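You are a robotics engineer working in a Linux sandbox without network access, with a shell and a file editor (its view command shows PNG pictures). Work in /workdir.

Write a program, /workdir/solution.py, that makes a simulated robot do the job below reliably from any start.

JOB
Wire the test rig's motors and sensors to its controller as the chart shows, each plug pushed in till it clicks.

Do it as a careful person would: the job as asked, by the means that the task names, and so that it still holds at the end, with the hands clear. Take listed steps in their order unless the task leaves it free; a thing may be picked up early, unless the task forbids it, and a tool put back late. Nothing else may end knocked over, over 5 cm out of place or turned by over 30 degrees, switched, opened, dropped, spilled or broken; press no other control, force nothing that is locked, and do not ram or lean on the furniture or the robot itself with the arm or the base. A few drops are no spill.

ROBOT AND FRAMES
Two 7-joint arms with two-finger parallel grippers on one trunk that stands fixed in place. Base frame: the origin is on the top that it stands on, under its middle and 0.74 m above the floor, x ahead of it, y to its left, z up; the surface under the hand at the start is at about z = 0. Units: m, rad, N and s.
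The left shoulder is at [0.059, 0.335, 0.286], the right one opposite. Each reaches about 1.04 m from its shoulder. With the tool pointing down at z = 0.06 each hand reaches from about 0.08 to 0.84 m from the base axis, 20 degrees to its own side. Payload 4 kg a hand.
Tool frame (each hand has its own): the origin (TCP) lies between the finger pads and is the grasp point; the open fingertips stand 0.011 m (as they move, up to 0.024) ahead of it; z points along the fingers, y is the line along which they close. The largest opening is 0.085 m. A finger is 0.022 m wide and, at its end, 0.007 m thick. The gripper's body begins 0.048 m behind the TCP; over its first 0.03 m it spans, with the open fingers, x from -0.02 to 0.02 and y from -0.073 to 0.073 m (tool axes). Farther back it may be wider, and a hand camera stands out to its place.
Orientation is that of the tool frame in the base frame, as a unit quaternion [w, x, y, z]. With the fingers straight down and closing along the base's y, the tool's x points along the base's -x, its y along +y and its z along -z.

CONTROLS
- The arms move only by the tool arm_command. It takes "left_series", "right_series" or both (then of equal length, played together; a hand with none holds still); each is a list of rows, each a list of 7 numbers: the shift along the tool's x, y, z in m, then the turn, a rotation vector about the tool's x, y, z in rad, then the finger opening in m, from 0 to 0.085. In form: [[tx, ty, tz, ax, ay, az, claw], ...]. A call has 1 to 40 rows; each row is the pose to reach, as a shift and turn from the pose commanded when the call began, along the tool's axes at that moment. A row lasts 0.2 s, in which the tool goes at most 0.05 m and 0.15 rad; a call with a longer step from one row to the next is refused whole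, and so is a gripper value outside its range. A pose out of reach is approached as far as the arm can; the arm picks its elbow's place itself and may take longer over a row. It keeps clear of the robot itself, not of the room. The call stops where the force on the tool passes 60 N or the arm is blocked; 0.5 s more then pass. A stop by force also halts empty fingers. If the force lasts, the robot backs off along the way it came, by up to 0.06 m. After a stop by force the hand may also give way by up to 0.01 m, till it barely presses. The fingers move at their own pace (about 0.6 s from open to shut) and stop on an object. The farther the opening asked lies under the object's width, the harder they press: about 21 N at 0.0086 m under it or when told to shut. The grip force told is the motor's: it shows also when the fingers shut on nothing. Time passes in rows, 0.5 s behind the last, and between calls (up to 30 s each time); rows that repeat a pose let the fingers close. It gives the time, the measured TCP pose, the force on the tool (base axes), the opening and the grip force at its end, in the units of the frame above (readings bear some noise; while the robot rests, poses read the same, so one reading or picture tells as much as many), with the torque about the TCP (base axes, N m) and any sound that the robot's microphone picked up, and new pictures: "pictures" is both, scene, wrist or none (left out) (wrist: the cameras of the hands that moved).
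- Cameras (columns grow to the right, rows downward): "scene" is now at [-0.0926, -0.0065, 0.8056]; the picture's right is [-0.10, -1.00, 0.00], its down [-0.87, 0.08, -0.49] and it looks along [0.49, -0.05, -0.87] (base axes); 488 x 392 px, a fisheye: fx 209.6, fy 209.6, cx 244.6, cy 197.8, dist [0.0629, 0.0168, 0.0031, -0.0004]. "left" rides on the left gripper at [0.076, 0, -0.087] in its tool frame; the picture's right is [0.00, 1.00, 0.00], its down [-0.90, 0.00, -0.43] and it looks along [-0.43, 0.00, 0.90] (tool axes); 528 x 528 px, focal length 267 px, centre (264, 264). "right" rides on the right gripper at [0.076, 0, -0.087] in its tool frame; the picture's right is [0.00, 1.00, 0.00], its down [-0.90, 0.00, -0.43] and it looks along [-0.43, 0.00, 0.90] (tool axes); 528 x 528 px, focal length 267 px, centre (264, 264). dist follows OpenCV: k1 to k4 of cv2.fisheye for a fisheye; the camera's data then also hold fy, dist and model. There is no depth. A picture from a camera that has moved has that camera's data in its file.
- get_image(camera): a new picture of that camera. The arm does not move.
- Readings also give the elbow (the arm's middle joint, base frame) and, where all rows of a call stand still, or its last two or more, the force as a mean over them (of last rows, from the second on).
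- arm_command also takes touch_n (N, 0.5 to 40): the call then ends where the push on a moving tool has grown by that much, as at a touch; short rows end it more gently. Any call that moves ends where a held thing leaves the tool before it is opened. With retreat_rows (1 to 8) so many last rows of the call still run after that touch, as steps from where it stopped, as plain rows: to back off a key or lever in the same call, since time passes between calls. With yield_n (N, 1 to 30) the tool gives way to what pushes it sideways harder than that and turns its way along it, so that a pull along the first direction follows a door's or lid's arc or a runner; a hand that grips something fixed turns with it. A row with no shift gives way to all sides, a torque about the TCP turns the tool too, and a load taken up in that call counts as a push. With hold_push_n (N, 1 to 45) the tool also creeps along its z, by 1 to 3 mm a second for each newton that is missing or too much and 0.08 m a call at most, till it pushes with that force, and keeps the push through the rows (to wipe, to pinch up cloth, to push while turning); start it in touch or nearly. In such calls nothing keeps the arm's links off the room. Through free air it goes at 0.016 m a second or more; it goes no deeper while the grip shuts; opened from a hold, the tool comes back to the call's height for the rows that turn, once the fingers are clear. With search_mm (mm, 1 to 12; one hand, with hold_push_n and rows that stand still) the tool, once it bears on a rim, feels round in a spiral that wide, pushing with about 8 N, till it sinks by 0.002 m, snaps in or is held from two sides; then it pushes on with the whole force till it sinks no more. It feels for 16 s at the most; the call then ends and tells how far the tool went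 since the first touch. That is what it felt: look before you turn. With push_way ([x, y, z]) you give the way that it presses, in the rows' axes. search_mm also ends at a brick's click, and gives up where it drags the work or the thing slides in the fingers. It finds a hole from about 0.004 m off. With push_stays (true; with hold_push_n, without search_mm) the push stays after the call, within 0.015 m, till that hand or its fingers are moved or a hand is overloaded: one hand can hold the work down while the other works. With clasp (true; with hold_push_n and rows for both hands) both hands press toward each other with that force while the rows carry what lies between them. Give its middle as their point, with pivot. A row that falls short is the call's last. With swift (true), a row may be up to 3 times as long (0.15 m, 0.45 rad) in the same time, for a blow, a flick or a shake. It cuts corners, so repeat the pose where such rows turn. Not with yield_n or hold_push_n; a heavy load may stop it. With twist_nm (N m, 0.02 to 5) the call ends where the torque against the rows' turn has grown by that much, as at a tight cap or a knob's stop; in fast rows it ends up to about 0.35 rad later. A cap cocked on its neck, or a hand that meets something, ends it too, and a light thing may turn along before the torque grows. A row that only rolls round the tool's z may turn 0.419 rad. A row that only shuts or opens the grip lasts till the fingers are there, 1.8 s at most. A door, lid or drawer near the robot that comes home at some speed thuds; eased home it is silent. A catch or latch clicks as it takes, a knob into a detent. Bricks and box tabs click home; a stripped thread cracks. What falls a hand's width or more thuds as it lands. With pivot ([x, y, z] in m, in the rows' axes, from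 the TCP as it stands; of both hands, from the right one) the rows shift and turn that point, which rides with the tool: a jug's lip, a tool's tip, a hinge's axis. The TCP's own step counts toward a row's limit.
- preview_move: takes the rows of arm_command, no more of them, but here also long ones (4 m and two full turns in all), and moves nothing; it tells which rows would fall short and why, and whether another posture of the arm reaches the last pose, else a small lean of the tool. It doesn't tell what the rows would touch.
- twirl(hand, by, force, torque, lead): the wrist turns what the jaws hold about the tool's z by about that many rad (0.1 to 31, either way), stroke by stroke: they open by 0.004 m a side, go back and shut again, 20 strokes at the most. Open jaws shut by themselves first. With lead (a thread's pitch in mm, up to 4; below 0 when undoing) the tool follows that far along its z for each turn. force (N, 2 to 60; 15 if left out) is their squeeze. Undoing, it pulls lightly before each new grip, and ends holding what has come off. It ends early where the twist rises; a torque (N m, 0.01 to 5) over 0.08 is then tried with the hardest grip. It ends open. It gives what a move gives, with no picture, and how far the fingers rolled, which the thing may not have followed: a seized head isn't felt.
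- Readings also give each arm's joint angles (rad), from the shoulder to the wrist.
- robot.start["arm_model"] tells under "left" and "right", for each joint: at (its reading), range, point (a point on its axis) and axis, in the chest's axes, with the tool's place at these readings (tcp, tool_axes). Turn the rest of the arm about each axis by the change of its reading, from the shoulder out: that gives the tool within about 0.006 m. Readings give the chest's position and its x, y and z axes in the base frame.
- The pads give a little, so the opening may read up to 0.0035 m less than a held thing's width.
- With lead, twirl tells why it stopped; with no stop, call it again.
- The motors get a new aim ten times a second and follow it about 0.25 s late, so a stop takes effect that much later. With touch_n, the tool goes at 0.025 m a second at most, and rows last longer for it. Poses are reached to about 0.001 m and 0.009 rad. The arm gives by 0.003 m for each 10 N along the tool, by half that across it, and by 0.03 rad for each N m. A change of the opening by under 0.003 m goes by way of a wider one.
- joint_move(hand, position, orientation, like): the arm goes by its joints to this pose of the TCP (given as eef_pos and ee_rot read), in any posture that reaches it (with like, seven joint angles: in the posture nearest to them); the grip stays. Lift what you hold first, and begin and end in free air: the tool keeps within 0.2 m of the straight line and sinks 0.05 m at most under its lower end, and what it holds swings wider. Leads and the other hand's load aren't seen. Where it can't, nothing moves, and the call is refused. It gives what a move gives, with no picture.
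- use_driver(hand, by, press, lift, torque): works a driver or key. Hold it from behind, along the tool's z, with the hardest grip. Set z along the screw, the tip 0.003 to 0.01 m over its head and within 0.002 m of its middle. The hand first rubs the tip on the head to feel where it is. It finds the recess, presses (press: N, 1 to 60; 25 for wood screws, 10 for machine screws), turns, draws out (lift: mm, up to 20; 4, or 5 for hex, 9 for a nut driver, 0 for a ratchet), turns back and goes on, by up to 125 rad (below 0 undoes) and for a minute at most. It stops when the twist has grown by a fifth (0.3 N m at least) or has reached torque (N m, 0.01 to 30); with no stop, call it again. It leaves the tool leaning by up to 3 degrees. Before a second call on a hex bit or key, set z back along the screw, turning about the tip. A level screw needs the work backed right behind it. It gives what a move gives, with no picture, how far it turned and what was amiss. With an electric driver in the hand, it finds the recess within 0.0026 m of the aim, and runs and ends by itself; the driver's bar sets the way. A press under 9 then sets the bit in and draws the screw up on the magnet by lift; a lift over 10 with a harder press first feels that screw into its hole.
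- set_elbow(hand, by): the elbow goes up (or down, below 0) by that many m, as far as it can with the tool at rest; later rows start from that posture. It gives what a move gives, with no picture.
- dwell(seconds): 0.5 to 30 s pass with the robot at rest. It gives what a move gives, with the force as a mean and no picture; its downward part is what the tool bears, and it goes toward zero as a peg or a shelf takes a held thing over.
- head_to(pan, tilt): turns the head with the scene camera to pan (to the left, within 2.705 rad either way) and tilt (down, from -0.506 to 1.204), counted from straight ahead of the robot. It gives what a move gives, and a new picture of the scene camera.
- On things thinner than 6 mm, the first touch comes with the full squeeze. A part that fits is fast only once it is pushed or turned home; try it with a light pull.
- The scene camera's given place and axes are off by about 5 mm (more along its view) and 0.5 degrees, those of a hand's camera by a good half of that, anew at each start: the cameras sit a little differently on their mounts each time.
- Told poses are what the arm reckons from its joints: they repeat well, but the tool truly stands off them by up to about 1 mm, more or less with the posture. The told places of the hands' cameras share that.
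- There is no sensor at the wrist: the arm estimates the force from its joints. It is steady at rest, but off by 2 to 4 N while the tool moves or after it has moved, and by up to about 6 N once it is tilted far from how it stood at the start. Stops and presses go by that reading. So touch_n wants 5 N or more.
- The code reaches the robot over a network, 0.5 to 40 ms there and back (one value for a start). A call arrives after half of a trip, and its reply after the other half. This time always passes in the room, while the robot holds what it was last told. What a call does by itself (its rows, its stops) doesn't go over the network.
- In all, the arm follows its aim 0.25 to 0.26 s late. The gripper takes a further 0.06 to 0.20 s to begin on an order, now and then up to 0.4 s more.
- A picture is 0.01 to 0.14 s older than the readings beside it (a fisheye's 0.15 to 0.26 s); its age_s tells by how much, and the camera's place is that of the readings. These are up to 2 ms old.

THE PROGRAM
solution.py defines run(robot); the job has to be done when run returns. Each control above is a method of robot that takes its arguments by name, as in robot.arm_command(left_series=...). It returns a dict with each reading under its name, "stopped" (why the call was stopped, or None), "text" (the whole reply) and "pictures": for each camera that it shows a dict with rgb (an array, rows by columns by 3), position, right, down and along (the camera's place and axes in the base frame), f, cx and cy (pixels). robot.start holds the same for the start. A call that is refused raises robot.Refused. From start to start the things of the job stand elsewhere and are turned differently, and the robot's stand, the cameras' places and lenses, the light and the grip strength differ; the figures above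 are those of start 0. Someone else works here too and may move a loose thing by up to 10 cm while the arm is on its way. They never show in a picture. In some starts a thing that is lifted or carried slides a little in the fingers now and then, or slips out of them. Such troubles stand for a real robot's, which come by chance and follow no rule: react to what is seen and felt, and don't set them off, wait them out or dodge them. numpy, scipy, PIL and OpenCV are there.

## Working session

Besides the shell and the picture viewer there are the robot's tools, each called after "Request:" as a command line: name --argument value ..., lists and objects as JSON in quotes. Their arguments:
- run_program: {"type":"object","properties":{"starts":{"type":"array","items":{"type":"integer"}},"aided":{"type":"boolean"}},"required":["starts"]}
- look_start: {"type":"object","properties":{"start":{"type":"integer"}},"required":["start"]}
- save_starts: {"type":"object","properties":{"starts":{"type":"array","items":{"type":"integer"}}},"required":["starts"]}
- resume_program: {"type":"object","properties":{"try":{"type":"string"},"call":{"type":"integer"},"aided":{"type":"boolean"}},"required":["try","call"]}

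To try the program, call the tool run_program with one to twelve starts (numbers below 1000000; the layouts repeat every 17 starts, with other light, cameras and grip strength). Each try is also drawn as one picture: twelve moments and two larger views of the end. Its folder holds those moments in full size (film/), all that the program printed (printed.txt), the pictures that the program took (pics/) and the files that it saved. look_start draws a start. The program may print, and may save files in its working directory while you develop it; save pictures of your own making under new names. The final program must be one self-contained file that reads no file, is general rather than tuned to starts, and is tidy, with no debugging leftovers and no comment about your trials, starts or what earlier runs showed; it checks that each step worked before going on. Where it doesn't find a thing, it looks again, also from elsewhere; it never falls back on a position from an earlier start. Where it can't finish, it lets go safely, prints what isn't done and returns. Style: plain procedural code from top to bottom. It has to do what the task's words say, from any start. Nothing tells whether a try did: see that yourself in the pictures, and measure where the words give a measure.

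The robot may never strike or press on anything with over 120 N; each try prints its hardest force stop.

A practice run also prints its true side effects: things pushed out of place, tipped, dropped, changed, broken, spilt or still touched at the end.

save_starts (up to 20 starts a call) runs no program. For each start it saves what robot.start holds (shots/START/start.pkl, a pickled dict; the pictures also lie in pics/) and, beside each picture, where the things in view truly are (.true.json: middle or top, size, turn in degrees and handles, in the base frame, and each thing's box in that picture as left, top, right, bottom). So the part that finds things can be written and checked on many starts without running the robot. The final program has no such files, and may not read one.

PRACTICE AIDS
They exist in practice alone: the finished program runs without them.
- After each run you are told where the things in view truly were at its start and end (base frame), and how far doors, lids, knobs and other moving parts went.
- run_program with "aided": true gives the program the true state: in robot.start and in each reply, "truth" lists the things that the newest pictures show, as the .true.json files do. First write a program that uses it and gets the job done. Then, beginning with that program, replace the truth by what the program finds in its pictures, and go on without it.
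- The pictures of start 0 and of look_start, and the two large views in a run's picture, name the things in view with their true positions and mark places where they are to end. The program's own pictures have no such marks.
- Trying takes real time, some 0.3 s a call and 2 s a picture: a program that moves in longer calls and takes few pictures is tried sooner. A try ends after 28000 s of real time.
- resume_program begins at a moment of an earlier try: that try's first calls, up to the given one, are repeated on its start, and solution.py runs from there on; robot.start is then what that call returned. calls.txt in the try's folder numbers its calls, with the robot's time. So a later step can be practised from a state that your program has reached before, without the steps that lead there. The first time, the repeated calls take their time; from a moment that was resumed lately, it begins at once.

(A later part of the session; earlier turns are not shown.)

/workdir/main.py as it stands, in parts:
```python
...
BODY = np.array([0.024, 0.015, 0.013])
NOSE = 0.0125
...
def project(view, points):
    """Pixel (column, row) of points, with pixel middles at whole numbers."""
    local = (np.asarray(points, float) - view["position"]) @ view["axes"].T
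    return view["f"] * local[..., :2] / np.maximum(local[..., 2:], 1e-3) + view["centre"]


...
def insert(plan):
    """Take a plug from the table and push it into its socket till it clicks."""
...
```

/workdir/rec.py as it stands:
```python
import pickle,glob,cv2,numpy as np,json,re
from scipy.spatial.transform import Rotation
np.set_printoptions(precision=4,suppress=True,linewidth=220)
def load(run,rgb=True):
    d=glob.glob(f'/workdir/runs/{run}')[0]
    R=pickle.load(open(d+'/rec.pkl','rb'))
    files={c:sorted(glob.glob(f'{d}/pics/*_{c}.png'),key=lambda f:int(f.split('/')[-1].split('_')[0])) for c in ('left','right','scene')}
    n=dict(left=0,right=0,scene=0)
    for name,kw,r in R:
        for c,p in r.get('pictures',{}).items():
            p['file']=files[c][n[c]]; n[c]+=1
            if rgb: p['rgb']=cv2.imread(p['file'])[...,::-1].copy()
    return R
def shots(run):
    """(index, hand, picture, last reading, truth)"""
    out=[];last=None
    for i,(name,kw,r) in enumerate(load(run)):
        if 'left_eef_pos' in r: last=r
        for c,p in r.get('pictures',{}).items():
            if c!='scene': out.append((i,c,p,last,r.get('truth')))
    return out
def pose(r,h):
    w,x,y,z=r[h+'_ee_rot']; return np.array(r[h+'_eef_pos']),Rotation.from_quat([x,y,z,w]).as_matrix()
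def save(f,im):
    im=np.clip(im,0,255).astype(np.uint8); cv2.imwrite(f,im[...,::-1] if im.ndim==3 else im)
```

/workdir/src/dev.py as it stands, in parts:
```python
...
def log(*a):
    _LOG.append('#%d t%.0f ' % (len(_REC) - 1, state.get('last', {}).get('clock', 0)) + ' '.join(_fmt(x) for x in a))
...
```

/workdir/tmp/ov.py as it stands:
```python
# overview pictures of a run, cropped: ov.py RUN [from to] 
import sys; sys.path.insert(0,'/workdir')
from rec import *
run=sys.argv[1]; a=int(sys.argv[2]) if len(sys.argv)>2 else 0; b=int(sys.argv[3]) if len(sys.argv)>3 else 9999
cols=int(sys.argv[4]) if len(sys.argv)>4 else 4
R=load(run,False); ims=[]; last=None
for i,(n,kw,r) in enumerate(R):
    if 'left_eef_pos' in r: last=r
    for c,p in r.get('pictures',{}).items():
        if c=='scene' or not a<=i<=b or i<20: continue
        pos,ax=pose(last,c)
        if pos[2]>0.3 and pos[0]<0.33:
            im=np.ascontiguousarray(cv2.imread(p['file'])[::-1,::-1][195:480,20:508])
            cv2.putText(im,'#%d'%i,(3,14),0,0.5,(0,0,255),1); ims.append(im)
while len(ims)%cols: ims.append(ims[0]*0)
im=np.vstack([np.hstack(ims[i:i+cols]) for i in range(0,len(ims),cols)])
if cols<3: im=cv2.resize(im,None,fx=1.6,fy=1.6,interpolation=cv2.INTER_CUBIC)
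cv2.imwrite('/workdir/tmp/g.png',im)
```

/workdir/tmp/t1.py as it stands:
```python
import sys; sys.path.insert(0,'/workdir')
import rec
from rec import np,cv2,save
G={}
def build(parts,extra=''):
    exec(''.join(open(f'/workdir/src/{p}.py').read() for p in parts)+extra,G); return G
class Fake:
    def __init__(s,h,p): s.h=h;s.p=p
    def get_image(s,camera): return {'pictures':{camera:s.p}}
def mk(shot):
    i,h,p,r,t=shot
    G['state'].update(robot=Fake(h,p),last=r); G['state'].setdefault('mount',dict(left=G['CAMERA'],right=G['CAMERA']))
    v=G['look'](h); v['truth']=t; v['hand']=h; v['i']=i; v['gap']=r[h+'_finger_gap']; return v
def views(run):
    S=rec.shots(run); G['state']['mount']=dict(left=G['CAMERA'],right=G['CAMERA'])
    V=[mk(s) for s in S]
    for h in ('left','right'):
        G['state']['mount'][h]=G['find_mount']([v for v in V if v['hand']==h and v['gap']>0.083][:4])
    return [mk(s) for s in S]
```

View /workdir/tmp/g.png

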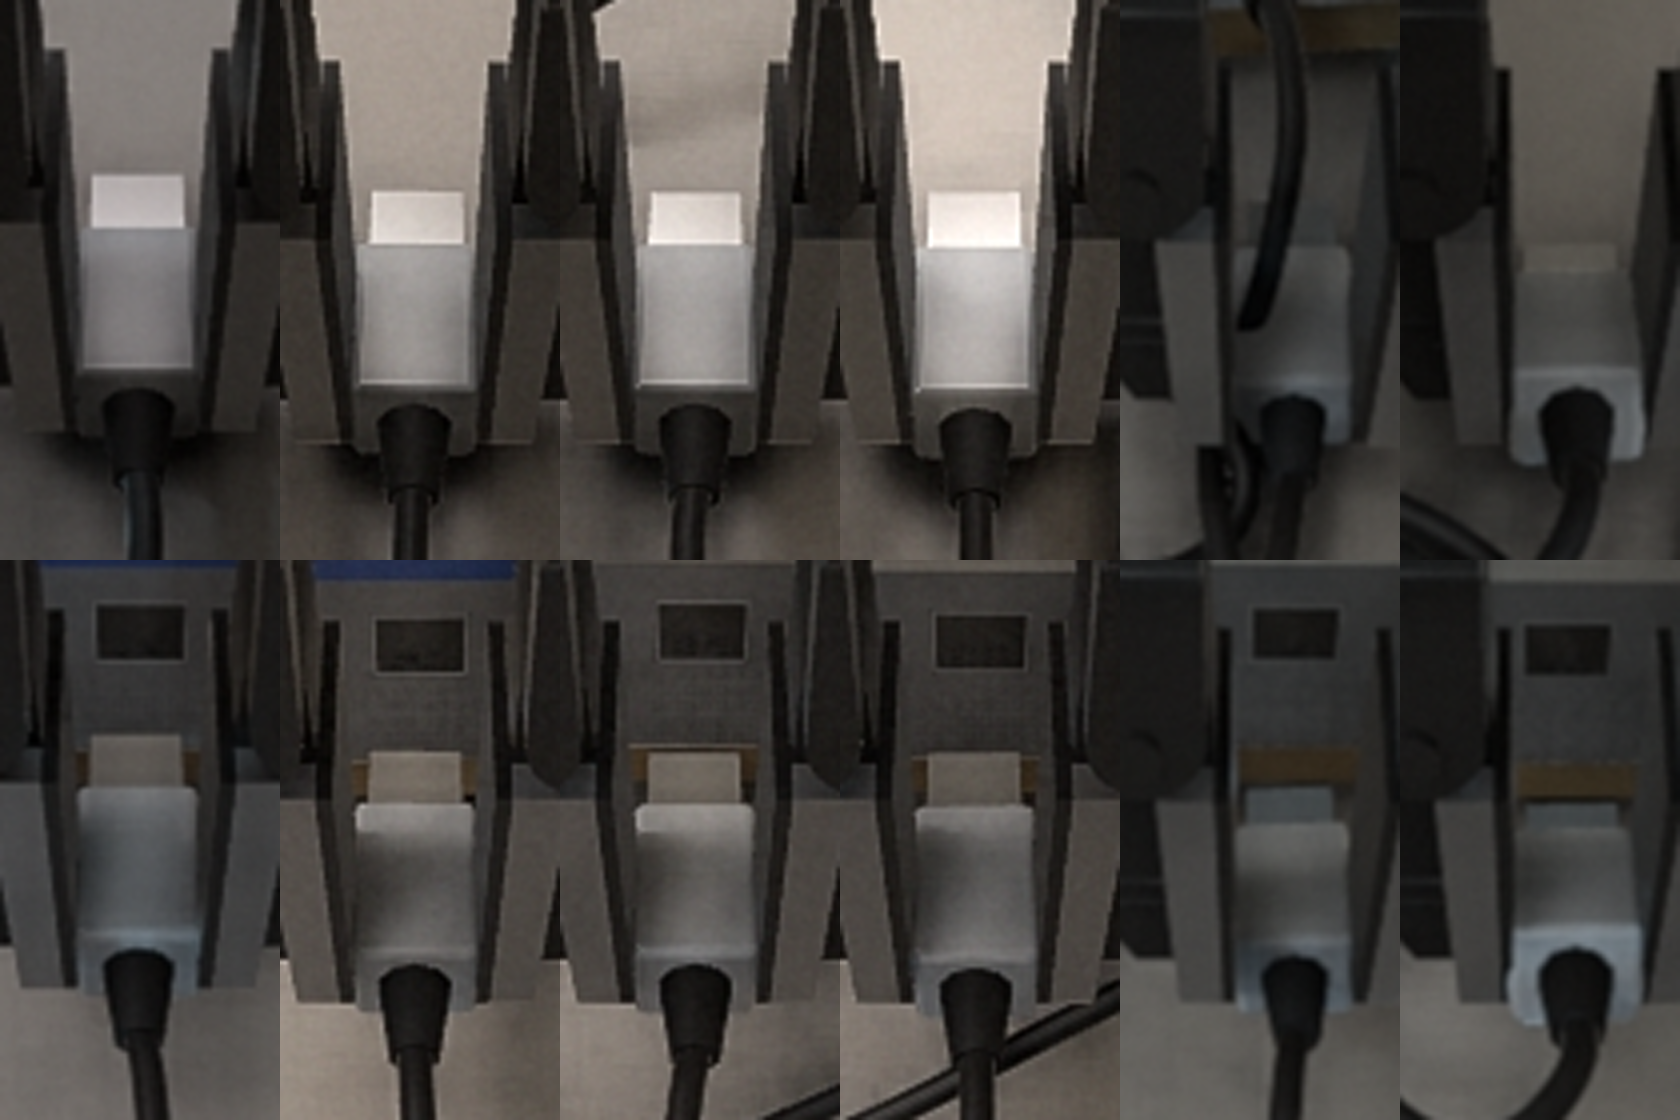

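```bash
cd /workdir && python - <<'E'
import sys; sys.path.insert(0,'/workdir')
from rec import *
R=load('007_start10',False)
for i in (288,292,294,355,356,359,360,362,379,380,383,384,386,405,406,409,410,412):
    r=R[i][2]
    if not r.get('pictures'): continue
    j=i
    while 'left_eef_pos' not in R[j][2]: j-=1
    p=np.array(R[j][2]['left_eef_pos'])
    T=[t for t in r['truth'] if t['name']=='lead plug']
    t=min(T,key=lambda t:np.linalg.norm(np.array(t['centre'])[:2]-p[:2]))
    print(i,p,R[j][2]['left_finger_gap'],t['centre'],t['yaw'],t['tilt'],t['foot_top_z'])
E
python tmp/ov.py 007_start10 320 430 3
```

```text
288 [ 0.2872 -0.1293  0.0936] 0.0229 [0.282, -0.128, 0.01] -99.0 80 [-0.002, 0.022]
292 [ 0.2777 -0.1295  0.0335] 0.0152 [0.291, -0.131, 0.007] -95.0 89 [0.0, 0.014]
294 [ 0.2912 -0.1607  0.0586] 0.0152 [0.303, -0.161, 0.03] -89.0 81 [0.02, 0.041]
356 [ 0.2312 -0.2568  0.0943] 0.0233 [0.233, -0.254, 0.011] 173.0 72 [-0.003, 0.025]
360 [ 0.2325 -0.2516  0.0297] 0.0152 [0.233, -0.254, 0.011] 173.0 72 [-0.003, 0.024]
362 [ 0.2923 -0.129   0.0598] 0.0152 [0.295, -0.129, 0.041] -89.0 72 [0.027, 0.054]
380 [ 0.238  -0.242   0.0938] 0.0237 [0.238, -0.234, 0.014] -172.0 63 [-0.003, 0.032]
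384 [ 0.2366 -0.2357  0.0289] 0.0148 [0.237, -0.233, 0.011] -174.0 71 [-0.003, 0.025]
386 [ 0.2975 -0.1284  0.0577] 0.0152 [0.295, -0.128, 0.04] -89.0 71 [0.026, 0.054]
406 [ 0.24   -0.232   0.0941] 0.0229 [0.238, -0.227, 0.013] -165.0 65 [-0.003, 0.028]
410 [ 0.2379 -0.2268  0.0298] 0.0152 [0.237, -0.221, 0.013] -165.0 66 [-0.003, 0.028]
412 [ 0.297  -0.1279  0.0588] 0.0152 [0.291, -0.128, 0.041] -90.0 66 [0.026, 0.057]
```

View /workdir/tmp/g.png

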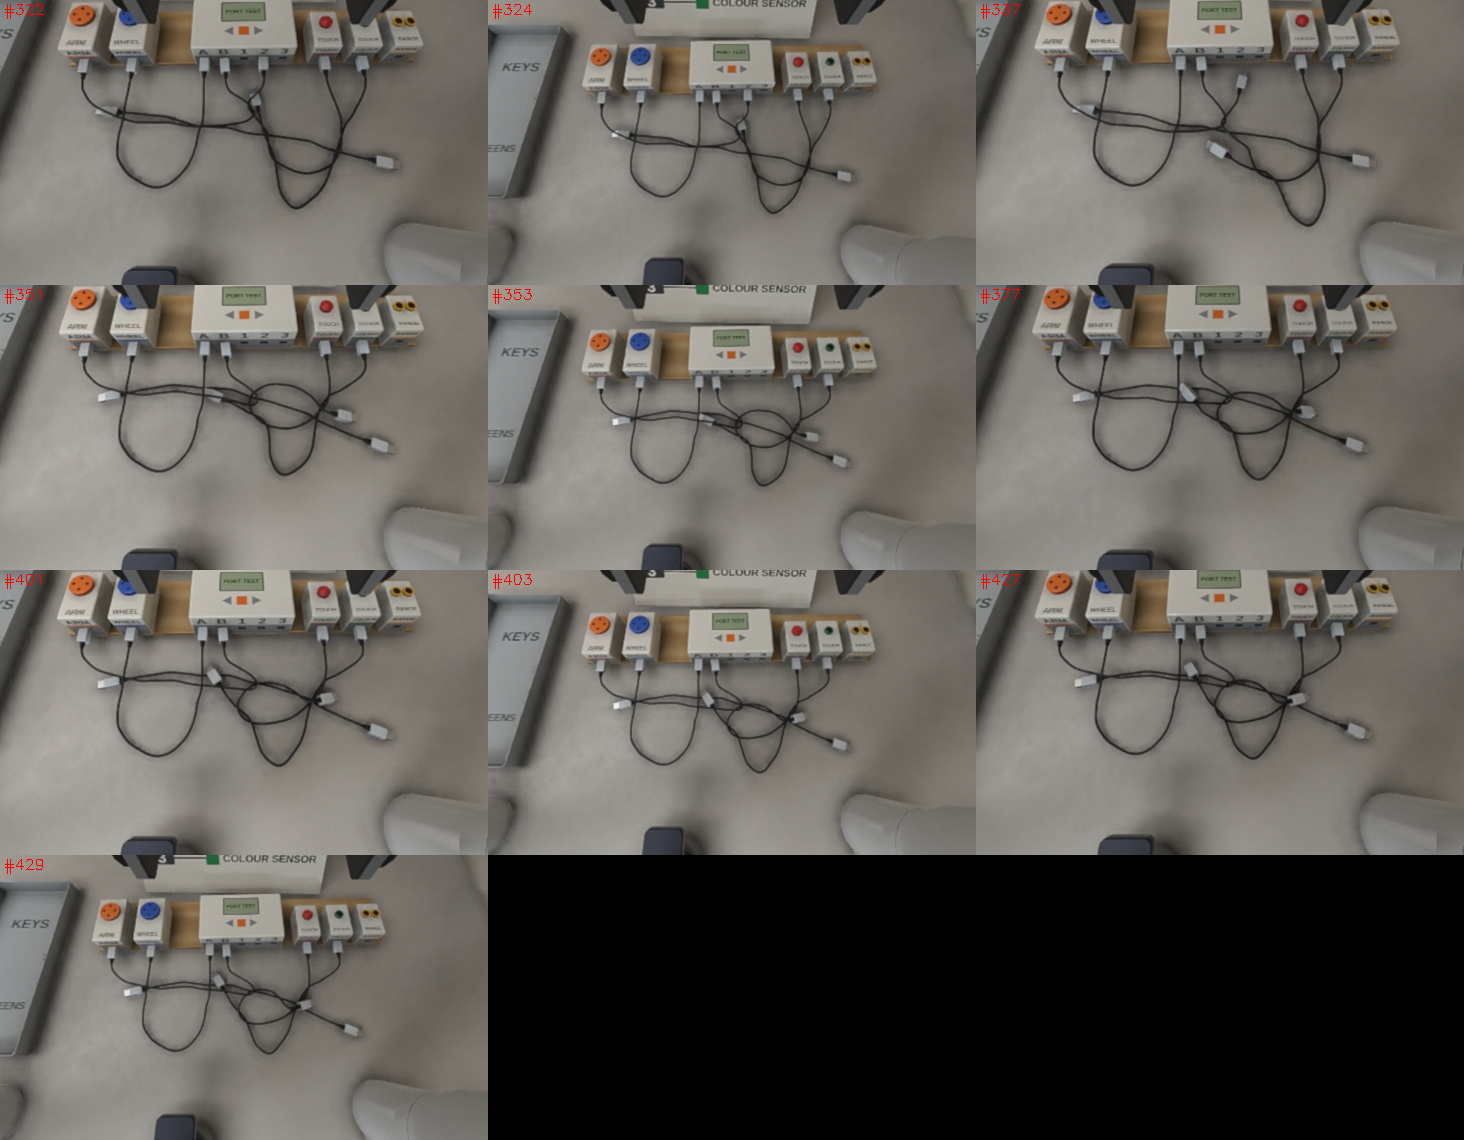

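```bash
cd /workdir/tmp && cat > inhand.py <<'E'
NOSE_HEIGHT = 0.0072
def resting_height(droop):
    """Height of a plug's middle when it lies on the table with its nose down by this angle."""
    return np.maximum(BODY[2] / 2 * np.cos(droop) + BODY[0] / 2 * abs(np.sin(droop)),
                      NOSE_HEIGHT / 2 * np.cos(droop) + (BODY[0] / 2 + NOSE) * np.sin(droop))

def fit_hold(view, hold, W=(1,1,1,2,1), sat=0.25, prior=3.0):
    position, axes = view['tcp'], view['tool']
    along, droop = (each.ravel()[:, None] for each in np.meshgrid(np.arange(-0.008, 0.008, 0.0002), np.arange(-0.24, 0.55, 0.02)))
    nose = np.cos(droop) * hold["nose"] - np.sin(droop) * hold["top"]
    top = np.cos(droop) * hold["top"] + np.sin(droop) * hold["nose"]
    middle = hold["middle"] + along * hold["nose"] + (resting_height(droop) - BODY[2] / 2) * hold["top"]
    image = np.log(view['rgb'] + 10)
    score = -prior * abs(droop[:,0]) - 60*abs(along[:,0])
    edges = ((0.0245, 0.0036, (-0.004, 0.004)), (0.0117, 0.0062, (-0.005, 0.005)), (-0.0117, 0.0062, (-0.005, 0.005)), (-0.012, 0.004, (-0.001, 0.001)), (-0.012, -0.0062, (0.005, 0.006)))
    for k,(a, z, (y0, y1)) in enumerate(edges):
        ys = np.linspace(y0, y1, 6); ys = np.r_[ys, -ys]
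        pts = position + ((middle + a * nose + z * top)[:, None] + ys[:, None] * [0, 1, 0]) @ axes.T
        px = project(view, pts).astype(np.float32)
        before, after = (cv2.remap(image, px[..., 0], px[..., 1] + d, cv2.INTER_LINEAR).mean(1) for d in (-1.2, 1.2))
        step = after - before
        s = np.clip(step.mean(1), 0, None) if k == 3 else np.linalg.norm(step, axis=1)/1.73 + 2*np.ptp(step,axis=1)
        score = score + W[k] * s / (s + sat)
    b = score.argmax()
    return along[b,0], droop[b,0], score[b], {"middle": middle[b], "nose": nose[b], "top": top[b]}
E
cat > t6.py <<'E'
from t1 import *
import pickle,os
build(['a_motion','b_camera','c_rig','d_leads','e_plan'],open('inhand.py').read())
S=G['state']
if not os.path.exists('held.pkl'):
    D=[]
    for run in ['007_start0','007_start1','007_start10','007_start12','009_start0','009_start1','009_start12']:
        V=views(run); prev=None
        for v in V:
            if 0.011<v['gap']<0.0165 and v['tcp'][2]<0.07:
                if v['tcp'][2]<0.04: prev=v
                T=[t for t in v['truth'] if t['name']=='lead plug']
                if not T: continue
                t=min(T,key=lambda t:np.linalg.norm(np.array(t['centre'])-v['tcp']))
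                D.append((run,v,prev,t))
    pickle.dump([(r,dict(v,rgb=v['rgb'].astype(np.uint8),truth=None),dict(tcp=p['tcp'],tool=p['tool']),t) for r,v,p,t in D],open('held.pkl','wb'))
D=pickle.load(open('held.pkl','rb'))
def ev(verbose=False,**kw):
  E={0:[],1:[]}
  for run,v,p,t in D:
    v=dict(v,rgb=v['rgb'].astype(np.float32))
    ax=p['tool']; f=-ax[:,0]*[1,1,0]; f/=np.linalg.norm(f)
    tips=p['tcp']+0.0245*ax[:,2]; at=(tips+0.004*f)*[1,1,0]+[0,0,0.0065]
    hold=dict(middle=ax.T@(at-p['tcp'])*[1,0,1],nose=ax.T@f,top=ax.T@G['UP'])
    al,dr,sc,h=G['fit_hold'](v,hold,**kw)
    n=v['tool']@h['nose']; tip=v['tcp']+v['tool']@(h['middle']+0.0245*h['nose'])
    tl=np.radians(t['tilt']); yw=np.radians(t['yaw']+90); nt=np.array([np.cos(yw)*np.sin(tl),np.sin(yw)*np.sin(tl),-np.cos(tl)])
    ttip=np.array(t['centre'])+0.02325*nt
    e=[(tip-ttip)@nt*1e3,(tip-ttip)[2]*1e3,np.degrees(np.arcsin(nt[2])-np.arcsin(n[2]))]
    k=int(v['tcp'][2]>0.04); E[k].append(e)
    if verbose and (abs(e[2])>3 or abs(e[0])>2 or abs(t['tilt']-90)>3): print(run,v['i'],k,'al %.1f dr %.2f sc %.2f'%(al*1e3,dr,sc),'tilt',t['tilt'],np.round(e,1))
  for k in E: e=np.array(E[k]); print(kw,k,len(e),'med',np.median(e,0).round(1),'mad',np.median(abs(e-np.median(e,0)),0).round(1),'bad',(abs(e[:,2])>4).sum(),(abs(e[:,0])>2).sum())
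if __name__=='__main__': ev(True)
E
python t6.py
```

```text
007_start0 40 1 al 1.6 dr -0.00 sc 3.79 tilt 91 [ 2.3 -0.4  1. ]
007_start0 106 1 al 0.8 dr -0.00 sc 3.72 tilt 90 [ 2.2 -0.7 -0.1]
007_start0 330 0 al 0.2 dr 0.08 sc 3.69 tilt 85 [ 1.5 -0.5 -0.4]
007_start0 332 1 al 0.2 dr 0.08 sc 3.86 tilt 85 [ 1.4 -0.1 -0.4]
007_start1 195 0 al -1.0 dr -0.14 sc 3.72 tilt 99 [ 0.  -1.1  1. ]
007_start1 197 1 al -0.8 dr -0.12 sc 3.16 tilt 100 [-0.1 -1.5  2.8]
007_start10 38 1 al -1.2 dr 0.02 sc 3.44 tilt 90 [-2.1 -0.6  1.3]
007_start10 257 0 al -0.2 dr -0.00 sc 2.75 tilt 87 [ 2.   0.7 -3. ]
007_start10 294 1 al 1.0 dr 0.18 sc 3.37 tilt 81 [-4.1  2.7  1.7]
007_start10 360 0 al -5.2 dr 0.32 sc 2.28 tilt 72 [-0.2 -0.4  0.3]
007_start10 362 1 al 0.2 dr 0.10 sc 3.43 tilt 72 [  5.2   1.7 -12.5]
007_start10 384 0 al -1.4 dr -0.04 sc 2.30 tilt 71 [  7.8   4.5 -21.3]
007_start10 386 1 al -1.8 dr -0.00 sc 2.98 tilt 71 [  7.8   2.8 -18.8]
007_start10 410 0 al -2.8 dr -0.00 sc 2.23 tilt 66 [ 10.1   3.  -24. ]
007_start10 412 1 al -2.6 dr -0.00 sc 3.13 tilt 66 [ 10.    3.9 -24. ]
007_start12 33 0 al 1.0 dr -0.00 sc 3.62 tilt 90 [ 2.6 -0.5 -0. ]
007_start12 35 1 al 0.8 dr 0.02 sc 3.72 tilt 90 [ 2.4 -0.1  1.2]
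007_start12 114 0 al 1.2 dr -0.04 sc 3.69 tilt 90 [ 2.5  1.  -2.3]
007_start12 116 1 al 0.8 dr 0.02 sc 3.78 tilt 90 [2.3 0.1 1.4]
007_start12 137 1 al 1.6 dr -0.00 sc 3.84 tilt 90 [ 2.9 -0.3 -0.1]
007_start12 177 0 al 0.6 dr -0.00 sc 3.65 tilt 90 [ 2.7 -0.5 -0. ]
007_start12 179 1 al 0.6 dr 0.02 sc 3.73 tilt 90 [ 2.2 -0.7  1. ]
007_start12 246 0 al 0.8 dr 0.02 sc 3.32 tilt 87 [ 2.6  0.5 -1.9]
007_start12 248 1 al 0.6 dr 0.06 sc 3.53 tilt 87 [ 2.7 -0.1  0.4]
007_start12 266 0 al -1.6 dr 0.16 sc 3.57 tilt 81 [2.3 0.1 0.2]
007_start12 268 1 al -2.2 dr 0.16 sc 3.91 tilt 81 [2.2 0.1 0.1]
009_start12 82 0 al 1.0 dr -0.00 sc 3.48 tilt 90 [ 2.5 -0.5 -0. ]
009_start12 84 1 al 1.6 dr 0.02 sc 3.42 tilt 90 [ 2.5 -1.1  1. ]
009_start12 92 1 al 1.2 dr -0.00 sc 3.41 tilt 89 [ 2.3 -0.4 -0.9]
009_start12 110 1 al 1.0 dr -0.00 sc 3.42 tilt 89 [ 2.7 -0.4 -0.8]
009_start12 131 1 al 0.8 dr -0.00 sc 3.47 tilt 90 [ 2.3 -0.6 -0.3]
{} 0 46 med [ 0.3 -0.5 -0. ] mad [0.7 0.2 0.4] bad 2 9
{} 1 61 med [ 0.6 -0.3  0.8] mad [0.9 0.3 0.7] bad 3 17
```

```bash
cd /workdir && cat build.sh && wc -l src/*.py && cat src/a_motion.py src/b_camera.py src/c_rig.py
```

```text
#!/bin/bash
cd /workdir
cat src/a_motion.py src/b_camera.py src/c_rig.py src/d_leads.py src/e_plan.py src/f_skills.py > main.py
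(cat main.py; echo "_WATCH=('take','would_reach','find_board','find_mount','let_go','push_in','look_closely')"; cat src/dev.py; [ -n "$1" ] && cat "$1") > solution.py
python -c "import solution"
  120 src/a_motion.py
   92 src/b_camera.py
  176 src/c_rig.py
  140 src/d_leads.py
   48 src/dev.py
  236 src/e_plan.py
  320 src/f_skills.py
 1132 total
"""Wire a test rig's motors and sensors to its controller as the chart behind it shows."""
import cv2
import numpy as np
from scipy.ndimage import map_coordinates, maximum_filter, median_filter
from scipy.optimize import linear_sum_assignment
from scipy.sparse import csr_matrix
from scipy.sparse.csgraph import dijkstra
from scipy.spatial.transform import Rotation

HANDS = ("left", "right")
SIDE = {"left": 1.0, "right": -1.0}
OTHER = {"left": "right", "right": "left"}
UP = np.array([0.0, 0.0, 1.0])

# The hand, in m.
OPEN = 0.085
TIP = 0.0245
WRIST = 0.3095
CAMERA = np.array([0.076, 0.0, -0.087])
EDGE_BIAS = np.array([0.0011, 0.0, 0.0019])
HAND_OUTLINE = np.array([[sx * x, sy * y, TIP - back] for sx in (-1, 1) for sy in (-1, 1) for x, y, back in (
    (0.011, 0.019, 0.0), (0.011, 0.025, 0.01), (0.011, 0.032, 0.03), (0.018, 0.048, 0.042), (0.018, 0.054, 0.055),
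    (0.018, 0.060, 0.07), (0.018, 0.067, 0.085), (0.04, 0.04, 0.10))] + [[0.10, y, -0.075] for y in (-0.03, 0.03)])
WRIST_OUTLINE = np.array([[0.045 * np.cos(a), 0.045 * np.sin(a), z] for a in np.arange(8) * np.pi / 4 for z in (-0.15, -0.33)])
PICK_GAP = 0.023
RELEASE_GAP = 0.021
CABLE_GAP = 0.013
PITCHES = (0.08, 0.0, 0.18, 0.3, 0.42)
CARRY_Z = 0.08
STAND_OFF = 0.036

# The rig and its leads, in m.
RIG_LENGTH = 0.62
RIG_HEIGHT = 0.072
SOCKET_Z = 0.036
BODY = np.array([0.024, 0.015, 0.013])
NOSE = 0.0125
BOOT = 0.010
BOOT_RADIUS = 0.004
CABLE = 0.403
NO_WAY = 12.0

state = {}


# ---------------------------------------------------------------- moving

def heading(yaw):
    return np.array([np.cos(yaw), np.sin(yaw), 0.0])


def leftward(yaw):
    return heading(yaw + np.pi / 2)


def wrap(angle):
    return (angle + np.pi) % (2 * np.pi) - np.pi


def tool(yaw=0.0, pitch=0.0, roll=0.0):
    """Tool axes: fingers down, camera behind them as seen along yaw, tips swung ahead by pitch."""
    return Rotation.from_euler("ZYX", [yaw, -pitch, roll]).as_matrix() @ np.diag([-1.0, 1.0, -1.0])


def pose(hand):
    w, x, y, z = state["last"][hand + "_ee_rot"]
    return np.array(state["last"][hand + "_eef_pos"], float), Rotation.from_quat([x, y, z, w]).as_matrix()


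def gap(hand):
    return state["last"][hand + "_finger_gap"]


def row(hand, start, position, axes):
    shift = start[1].T @ (position - start[0])
    turn = Rotation.from_matrix(start[1].T @ axes).as_rotvec()
    return [float(v) for v in (*shift, *turn, state["grip"][hand])]


def move(hand, waypoints, step=0.04, grip=None, rest=0, **options):
    """Go through (position, axes) waypoints by step m a row. Tell whether nothing stopped the hand."""
    if grip is not None:
        state["grip"][hand] = grip
    path, (p0, r0) = [], pose(hand)
    for p1, r1 in waypoints:
        turn = Rotation.from_matrix(r0.T @ r1).as_rotvec()
        n = int(np.ceil(max(1, np.linalg.norm(p1 - p0) / step, np.linalg.norm(turn) / min(0.13, 5 * step))))
        for t in np.arange(1, n + 1) / n:
            path.append((p0 + t * (p1 - p0), r0 @ Rotation.from_rotvec(t * turn).as_matrix()))
        p0, r0 = np.asarray(p1, float), r1
    path += path[-1:] * rest
    for first in range(0, len(path), 40):
        start = pose(hand)
        if first and np.linalg.norm(start[0] - path[first - 1][0]) > 0.008:
            return False
        rows = [row(hand, start, p, r) for p, r in path[first:first + 40]]
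        state["last"] = state["robot"].arm_command(**{hand + "_series": rows}, **options)
        if state["last"]["stopped"]:
            return False
    return np.linalg.norm(pose(hand)[0] - p0) < 0.008


def settle(hand, position, axes, tolerance=0.0004):
    """Work off what friction in the joints has left of a move."""
    for _ in range(3):
        p, r = pose(hand)
        if np.linalg.norm(position - p) < tolerance and Rotation.from_matrix(r.T @ axes).magnitude() < 0.012:
            return
        move(hand, [(position, axes)], step=0.01)


def set_grip(hand, opening):
    move(hand, [pose(hand)], grip=opening)


def swing(hand, position, axes, like):
    x, y, z, w = Rotation.from_matrix(axes).as_quat()
    state["last"] = state["robot"].joint_move(hand=hand, position=[float(v) for v in position],
                                              orientation=[float(v) for v in (w, x, y, z)], like=like)


# ---------------------------------------------------------------- cameras

def project(view, points):
    """Pixel (column, row) of points, with pixel middles at whole numbers."""
    local = (np.asarray(points, float) - view["position"]) @ view["axes"].T
    return view["f"] * local[..., :2] / np.maximum(local[..., 2:], 1e-3) + view["centre"]


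def meet(view, pixels, point, normal):
    """Where the sight lines through pixels meet a plane."""
    flat = (np.asarray(pixels, float) - view["centre"]) / view["f"]
    rays = flat @ view["axes"][:2] + view["axes"][2]
    return view["position"] + rays * ((point - view["position"]) @ normal / (rays @ normal))[..., None]


def at_height(view, points, z):
    """Slide points along their sight lines to the height z."""
    rays = np.asarray(points, float) - view["position"]
    return view["position"] + rays * ((z - view["position"][2]) / rays[..., 2])[..., None]


def sample(view, points):
    """Colours seen at a 2-D array of points, and whether each lies in the picture short of the fingertips."""
    pixels = project(view, points).astype(np.float32)
    colours = cv2.remap(view["rgb"], pixels[..., 0], pixels[..., 1], cv2.INTER_LINEAR)
    free = (pixels.min(-1) >= 0) & (pixels[..., 0] <= view["rgb"].shape[1] - 1) & (pixels[..., 1] < view["tip_row"])
    return colours, free


def grid(origin, first, first_steps, second, second_steps):
    return origin + first_steps[:, None, None] * first + second_steps[None, :, None] * second


def look(hand):
    """Take a picture with a hand's camera, and place the camera by the hand's pose."""
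    picture = state["robot"].get_image(camera=hand)["pictures"][hand]
    position, axes = pose(hand)
    view = {"rgb": picture["rgb"].astype(np.float32), "f": picture["f"],
            "centre": np.array([picture["cx"], picture["cy"]]) - 0.5,
            "axes": np.array([picture["right"], picture["down"], picture["along"]], float),
            "position": position + axes @ state["mount"][hand], "tcp": position, "tool": axes}
    ahead = TIP - (TIP - 0.011) * (gap(hand) / OPEN) ** 2
    view["tip_row"] = project(view, position + axes @ [0.011, 0.0, ahead])[1] - 3
    return view


def find_mount(views):
    """The camera's place on the hand, from the edges of the open fingers in its pictures."""
    light = np.max([view["rgb"].mean(2) for view in views], 0)
    light = cv2.GaussianBlur(np.minimum(light, np.median(light[:250])), (0, 0), 0.7)
    edge, outward = [], []
    for side in (-1, 1):
        for t in np.linspace(0, 1, 10):
            edge += [[-0.011, side * OPEN / 2, -0.018 + 0.026 * t], [-0.009 + 0.016 * t, side * OPEN / 2, 0.011],
                     [0.011, side * (OPEN / 2 + 0.002 + 0.005 * t), 0.011]]
            outward += [[0, -side, 0], [0, -side, 0], [0, 0, 1]]
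    edge, outward = np.array(edge), np.array(outward, float)
    camera = dict(views[0], position=np.zeros(3), axes=views[0]["axes"] @ views[0]["tool"])
    mount = CAMERA + EDGE_BIAS
    for step, n, width in ((0.001, 8, 0.0012), (0.0003, 4, 0.0006), (0.0001, 4, 0.0005)):
        trials = mount + step * (np.indices([2 * n + 1] * 3).reshape(3, -1).T - n)
        out, inside = (project(camera, edge + s * width * outward - trials[:, None]).T[::-1] for s in (1, -1))
        contrast = map_coordinates(light, out, order=1) - map_coordinates(light, inside, order=1)
        mount = trials[np.sqrt(np.clip(contrast, 0, None)).sum(0).argmax()]
    return mount - EDGE_BIAS


def table_map(view, middle, half, cell, z, yaw=0.0):
    """A patch of the table from above: how dark and how blue each cell is against the bare table."""
    steps = [np.arange(-round(h / cell), round(h / cell) + 1) * cell for h in half]
    points = grid(np.array([middle[0], middle[1], z]), heading(yaw), steps[0], leftward(yaw), steps[1])
    colours, seen = sample(view, points)
    colours = colours + 2.0
    open_table = seen & ~hidden_by_rig(view, points)
    ground = np.median(colours[open_table if open_table.any() else ~open_table], 0)
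    small = (max(2, int(half[1] / 0.003)), max(2, int(half[0] / 0.003)))
    for spread, low, high in ((0.07, 0.6, 1.4), (0.045, 0.8, 1.2), (0.035, 0.88, 1.12)):
        ratio = colours / ground
        light = ratio.mean(2)
        bare = open_table & (light > low) & (light < high) & (np.ptp(ratio, axis=2) < spread * light + 0.02)
        weighted = np.dstack([colours, np.ones_like(light)]) * bare[..., None]
        weighted = cv2.resize(weighted.astype(np.float32), small, interpolation=cv2.INTER_AREA)
        weighted = cv2.GaussianBlur(weighted, (0, 0), 2.0) + 0.01 * cv2.GaussianBlur(weighted, (0, 0), 10)
        weighted = cv2.resize(weighted, light.shape[::-1])
        ground = (weighted[..., :3] + 1e-6 * ground) / (weighted[..., 3:] + 1e-6)
    ratio = (colours / ground).astype(np.float32)
    light = ratio.mean(2)
    return {"view": view, "points": points, "cell": cell, "yaw": yaw, "seen": seen, "open": open_table,
            "light": np.where(seen, light, 1), "dark": np.clip((0.78 - light) / 0.38, 0, 1) * seen,
            "blue": np.clip(ratio[..., 2] - ratio[..., 0], -0.08, 0.25) * seen}


# ---------------------------------------------------------------- the rig and the chart

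def rig_point(ahead, left, z):
    """A point given from the middle of the rig's front face."""
    rig = state["rig"]
    return rig["middle"] + ahead * heading(rig["yaw"]) + left * leftward(rig["yaw"]) + z * UP


def rig_coordinates(points):
    rig = state["rig"]
    offset = np.asarray(points) - rig["middle"]
    return offset @ heading(rig["yaw"]), offset @ leftward(rig["yaw"]), offset[..., 2]


def hidden_by_rig(view, points):
    hidden = np.zeros(points.shape[:-1], bool)
    for z in (0.0, 0.03, RIG_HEIGHT):
        ahead, left, _ = rig_coordinates(at_height(view, points, z))
        hidden |= (ahead > -0.003) & (ahead < 0.25) & (abs(left) < RIG_LENGTH / 2)
    return hidden


def find_board(view):
    """Middle and yaw of the front edge of the rig's wooden board, or None."""
    cell = 0.002
    xs, ys = np.arange(0.15, 0.62, cell), np.arange(-0.6, 0.6, cell) + view["position"][1]
    colours, seen = sample(view, grid(0.004 * UP, heading(0), xs, leftward(0), ys))
    warmth = np.log((colours[..., 0] + 8) / (colours[..., 2] + 8))
    wood = np.clip((warmth - np.median(warmth[seen]) - 0.08) / 0.2, 0, 1) * seen
    wood = cv2.GaussianBlur(wood.astype(np.float32), (0, 0), 0.7)
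    columns = np.arange(len(ys))
    best = (0.0, None, None)
    for slope in np.arange(-0.4, 0.4, 0.004):
        rows = np.arange(len(xs))[:, None] + slope * (columns - len(ys) / 2)
        level = cv2.remap(wood, np.tile(columns, (len(xs), 1)).astype(np.float32), rows.astype(np.float32),
                          cv2.INTER_LINEAR)
        totals = level.sum(1)
        rise = totals[5:] - 2 * totals[2:-3] - totals[1:-4] - totals[:-5]
        if rise.max() > best[0]:
            best = (rise.max(), slope, rise.argmax() + 5, level)
    if best[0] * cell < 0.1 * RIG_LENGTH:
        return None
    _, slope, at, level = best
    along = np.flatnonzero(median_filter(level[at - 2:at + 3].max(0), 3) > 0.4)
    along = along[abs(along - np.median(along)) * cell < 0.8 * RIG_LENGTH]
    ends = along[[0, -1]]
    if abs(np.ptp(ends) * cell * np.hypot(1, slope) - RIG_LENGTH) > 0.04:
        return None
    x = xs[0] + cell * (at - 3 + slope * (ends.mean() - len(ys) / 2))
    return {"middle": np.array([x, ys[0] + cell * ends.mean(), 0.0]), "yaw": -np.arctan(slope)}


def face_patch(view, left, half, low, high, cell=0.0005):
    """The rig's front as seen square on, rows from the top down and columns from the left."""
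    heights, lefts = np.arange(high, low, -cell), left + np.arange(half, -half, -cell)
    points = grid(rig_point(0, 0, 0), UP, heights, leftward(state["rig"]["yaw"]), lefts)
    return (*sample(view, points), points)


def box_mean(image, width, height, right=0, down=0):
    return np.roll(cv2.blur(image, (width, height)), (-down, -right), (0, 1))


def socket_response(colours):
    """How much each cell of a face patch looks like the middle of a socket: a dark oblong in an even band."""
    light = np.log(colours.mean(2) + 4)
    inside = box_mean(light, 25, 17)
    quarters = np.max([box_mean(light, 7, 5, dx, dy) for dx in (-6, 0, 6) for dy in (-3, 3)], 0)
    sides = np.array([box_mean(light, 5, 13, -17), box_mean(light, 5, 13, 17),
                      box_mean(light, 21, 5, 0, -13), box_mean(light, 21, 5, 0, 13)])
    return sides.mean(0) - inside, sides.min(0) - quarters - 0.5 * abs(sides[0] - sides[1])


def see_sockets(view):
    """The empty sockets in a picture, each with the colour of its stripe and the label over it."""
    colours, seen, points = face_patch(view, rig_coordinates(view["position"])[1], 0.17, 0.005, 0.065)
    contrast, solid = socket_response(colours)
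    whole = box_mean(seen.astype(np.float32), 61, 41) > 0.99
    peaks = (contrast == maximum_filter(contrast, 31)) & (solid > 0.15) & whole
    found = []
    for point in points[peaks & (abs(points[..., 2] - SOCKET_Z) < 0.013)]:
        found.append({"at": at_height(view, point, SOCKET_Z), "view": view})
    return found


def glyph(ink):
    """The biggest mark in a patch, brought to one size."""
    count, labels, stats, _ = cv2.connectedComponentsWithStats((ink > (ink.max() + np.median(ink)) / 2).astype(np.uint8))
    if count < 2:
        return np.zeros(400)
    mark = 1 + stats[1:, 4].argmax()
    x, y, w, h = stats[mark, :4]
    shape = cv2.resize((labels == mark)[y:y + h, x:x + w].astype(np.float32), (20, 20), interpolation=cv2.INTER_AREA)
    shape = cv2.GaussianBlur(shape, (0, 0), 1.0).ravel()
    shape -= shape.mean()
    return shape / (np.linalg.norm(shape) + 1e-9)


def hue_of(colour, white):
    """A colour's place in the colour circle, its length being the saturation."""
    r, g, b = np.moveaxis(colour / white, -1, 0)
    return np.stack([r - (g + b) / 2, 0.866 * (g - b)], -1) / (np.maximum(np.maximum(r, g), b)[..., None] + 1e-6)


def read_sockets(views):
    """Set the rig's place from close pictures, and list its sockets from left to right."""
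    found = [socket for view in views for socket in see_sockets(view)]
    if len(found) < 4:
        return []
    ahead, left, _ = rig_coordinates(np.array([socket["at"] for socket in found]))
    lines = [np.polyfit(left[[i, j]], ahead[[i, j]], 1) for i in range(len(left)) for j in range(len(left))
             if left[i] - left[j] > 0.1] or [np.array([0.0, np.median(ahead)])]
    in_line = max((abs(np.polyval(line, left) - ahead) < 0.003 for line in lines), key=np.sum)
    slope, shift = np.polyfit(left[in_line], ahead[in_line], 1)
    state["rig"] = {"middle": rig_point(shift, 0, 0), "yaw": state["rig"]["yaw"] - np.arctan(slope)}
    sockets = []
    for socket in sorted((s for s, good in zip(found, in_line) if good),
                         key=lambda s: np.linalg.norm(s["at"] - s["view"]["position"])):
        left = rig_coordinates(socket["at"])[1]
        if any(abs(left - known["left"]) < 0.015 for known in sockets):
            continue
        label = face_patch(socket["view"], left, 0.013, 0.0505, 0.0705)[0]
        stripe = face_patch(socket["view"], left, 0.013, 0.044, 0.054)[0].mean(1)
        hues = hue_of(stripe, np.percentile(label, 75, (0, 1)))
        sockets.append({"left": left, "hue": hues[np.linalg.norm(hues, axis=1).argmax()],
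                        "glyph": glyph(-label.mean(2))})
    return sorted(sockets, key=lambda socket: -socket["left"])


def read_chart(view):
    """The chart's rows from the top down: the port's mark on a dark tile, and the colour it leads to."""
    image = np.ascontiguousarray(view["rgb"][int(view["tip_row"]) + 8::-1, ::-1])
    light = image.mean(2)
    paper = np.median(image[light > np.percentile(light, 70)], 0)
    hues = hue_of(cv2.GaussianBlur(image, (0, 0), 0.8), paper)
    vivid = (np.linalg.norm(hues, axis=2) > 0.4) & (image.max(2) > 0.2 * paper.max())
    inked = ((light < 0.55 * paper.mean()) & ~vivid).astype(np.uint8)
    outlines = cv2.findContours(inked, cv2.RETR_EXTERNAL, cv2.CHAIN_APPROX_SIMPLE)[0]
    blocks = []
    for mask in (vivid.astype(np.uint8), cv2.drawContours(inked, outlines, -1, 1, -1)):
        mask = cv2.morphologyEx(mask, cv2.MORPH_OPEN, np.ones((9, 9), np.uint8))
        _, _, stats, middles = cv2.connectedComponentsWithStats(mask)
        blocks.append([(m, s[2], s[3]) for s, m in zip(stats[1:], middles[1:]) if s[4] > 0.7 * s[2] * s[3]])
    rows = []
    for (x, y), width, height in blocks[0]:
        tiles = [(abs(m[1] - y), *m, w, h) for m, w, h in blocks[1] if 2 * width < x - m[0] < 7 * width
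                 and w > 1.3 * h and 0.7 < h / height < 1.4 and abs(m[1] - y) < 0.6 * height]
        if tiles and 0.6 < width / height < 1.7:
            rows.append({"hue": hues[int(y) - 2:int(y) + 3, int(x) - 2:int(x) + 3].mean((0, 1)), "tile": min(tiles)[1:]})
    rows.sort(key=lambda entry: entry["tile"][1])
    if len(rows) < 2:
        return []
    lean = np.polyfit([entry["tile"][1] for entry in rows], [entry["tile"][0] for entry in rows], 1)[0]
    for entry in rows:
        x, y, w, h = entry.pop("tile")
        down, right = np.meshgrid(np.linspace(-0.41, 0.41, 48) * h, np.linspace(-0.3, 0.3, 48) * w, indexing="ij")
        entry["glyph"] = glyph(map_coordinates(light, [y + down, x + right + lean * down], order=1))
    return rows


def pair_up(sockets, chart):
    """The (device, port) sockets that the chart's rows join, or [] if chart and rig don't agree."""
    devices = [socket for socket in sockets if np.linalg.norm(socket["hue"]) > 0.38]
    ports = [socket for socket in sockets if np.linalg.norm(socket["hue"]) <= 0.38]
    if not chart or len(devices) != len(chart) or len(ports) != len(chart):
        return []
    apart = np.array([[abs(np.angle(complex(*entry["hue"]) / complex(*device["hue"]))) for device in devices]
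                      for entry in chart])
    alike = np.array([[entry["glyph"] @ port["glyph"] for port in ports] for entry in chart])
    rows, by_colour = linear_sum_assignment(apart ** 2)
    _, by_mark = linear_sum_assignment(-alike - 0.1 * np.eye(len(chart)))
    if apart[rows, by_colour].max() > 0.5:
        return []
    return [(devices[d], ports[p]) for d, p in zip(by_colour, by_mark)]
```

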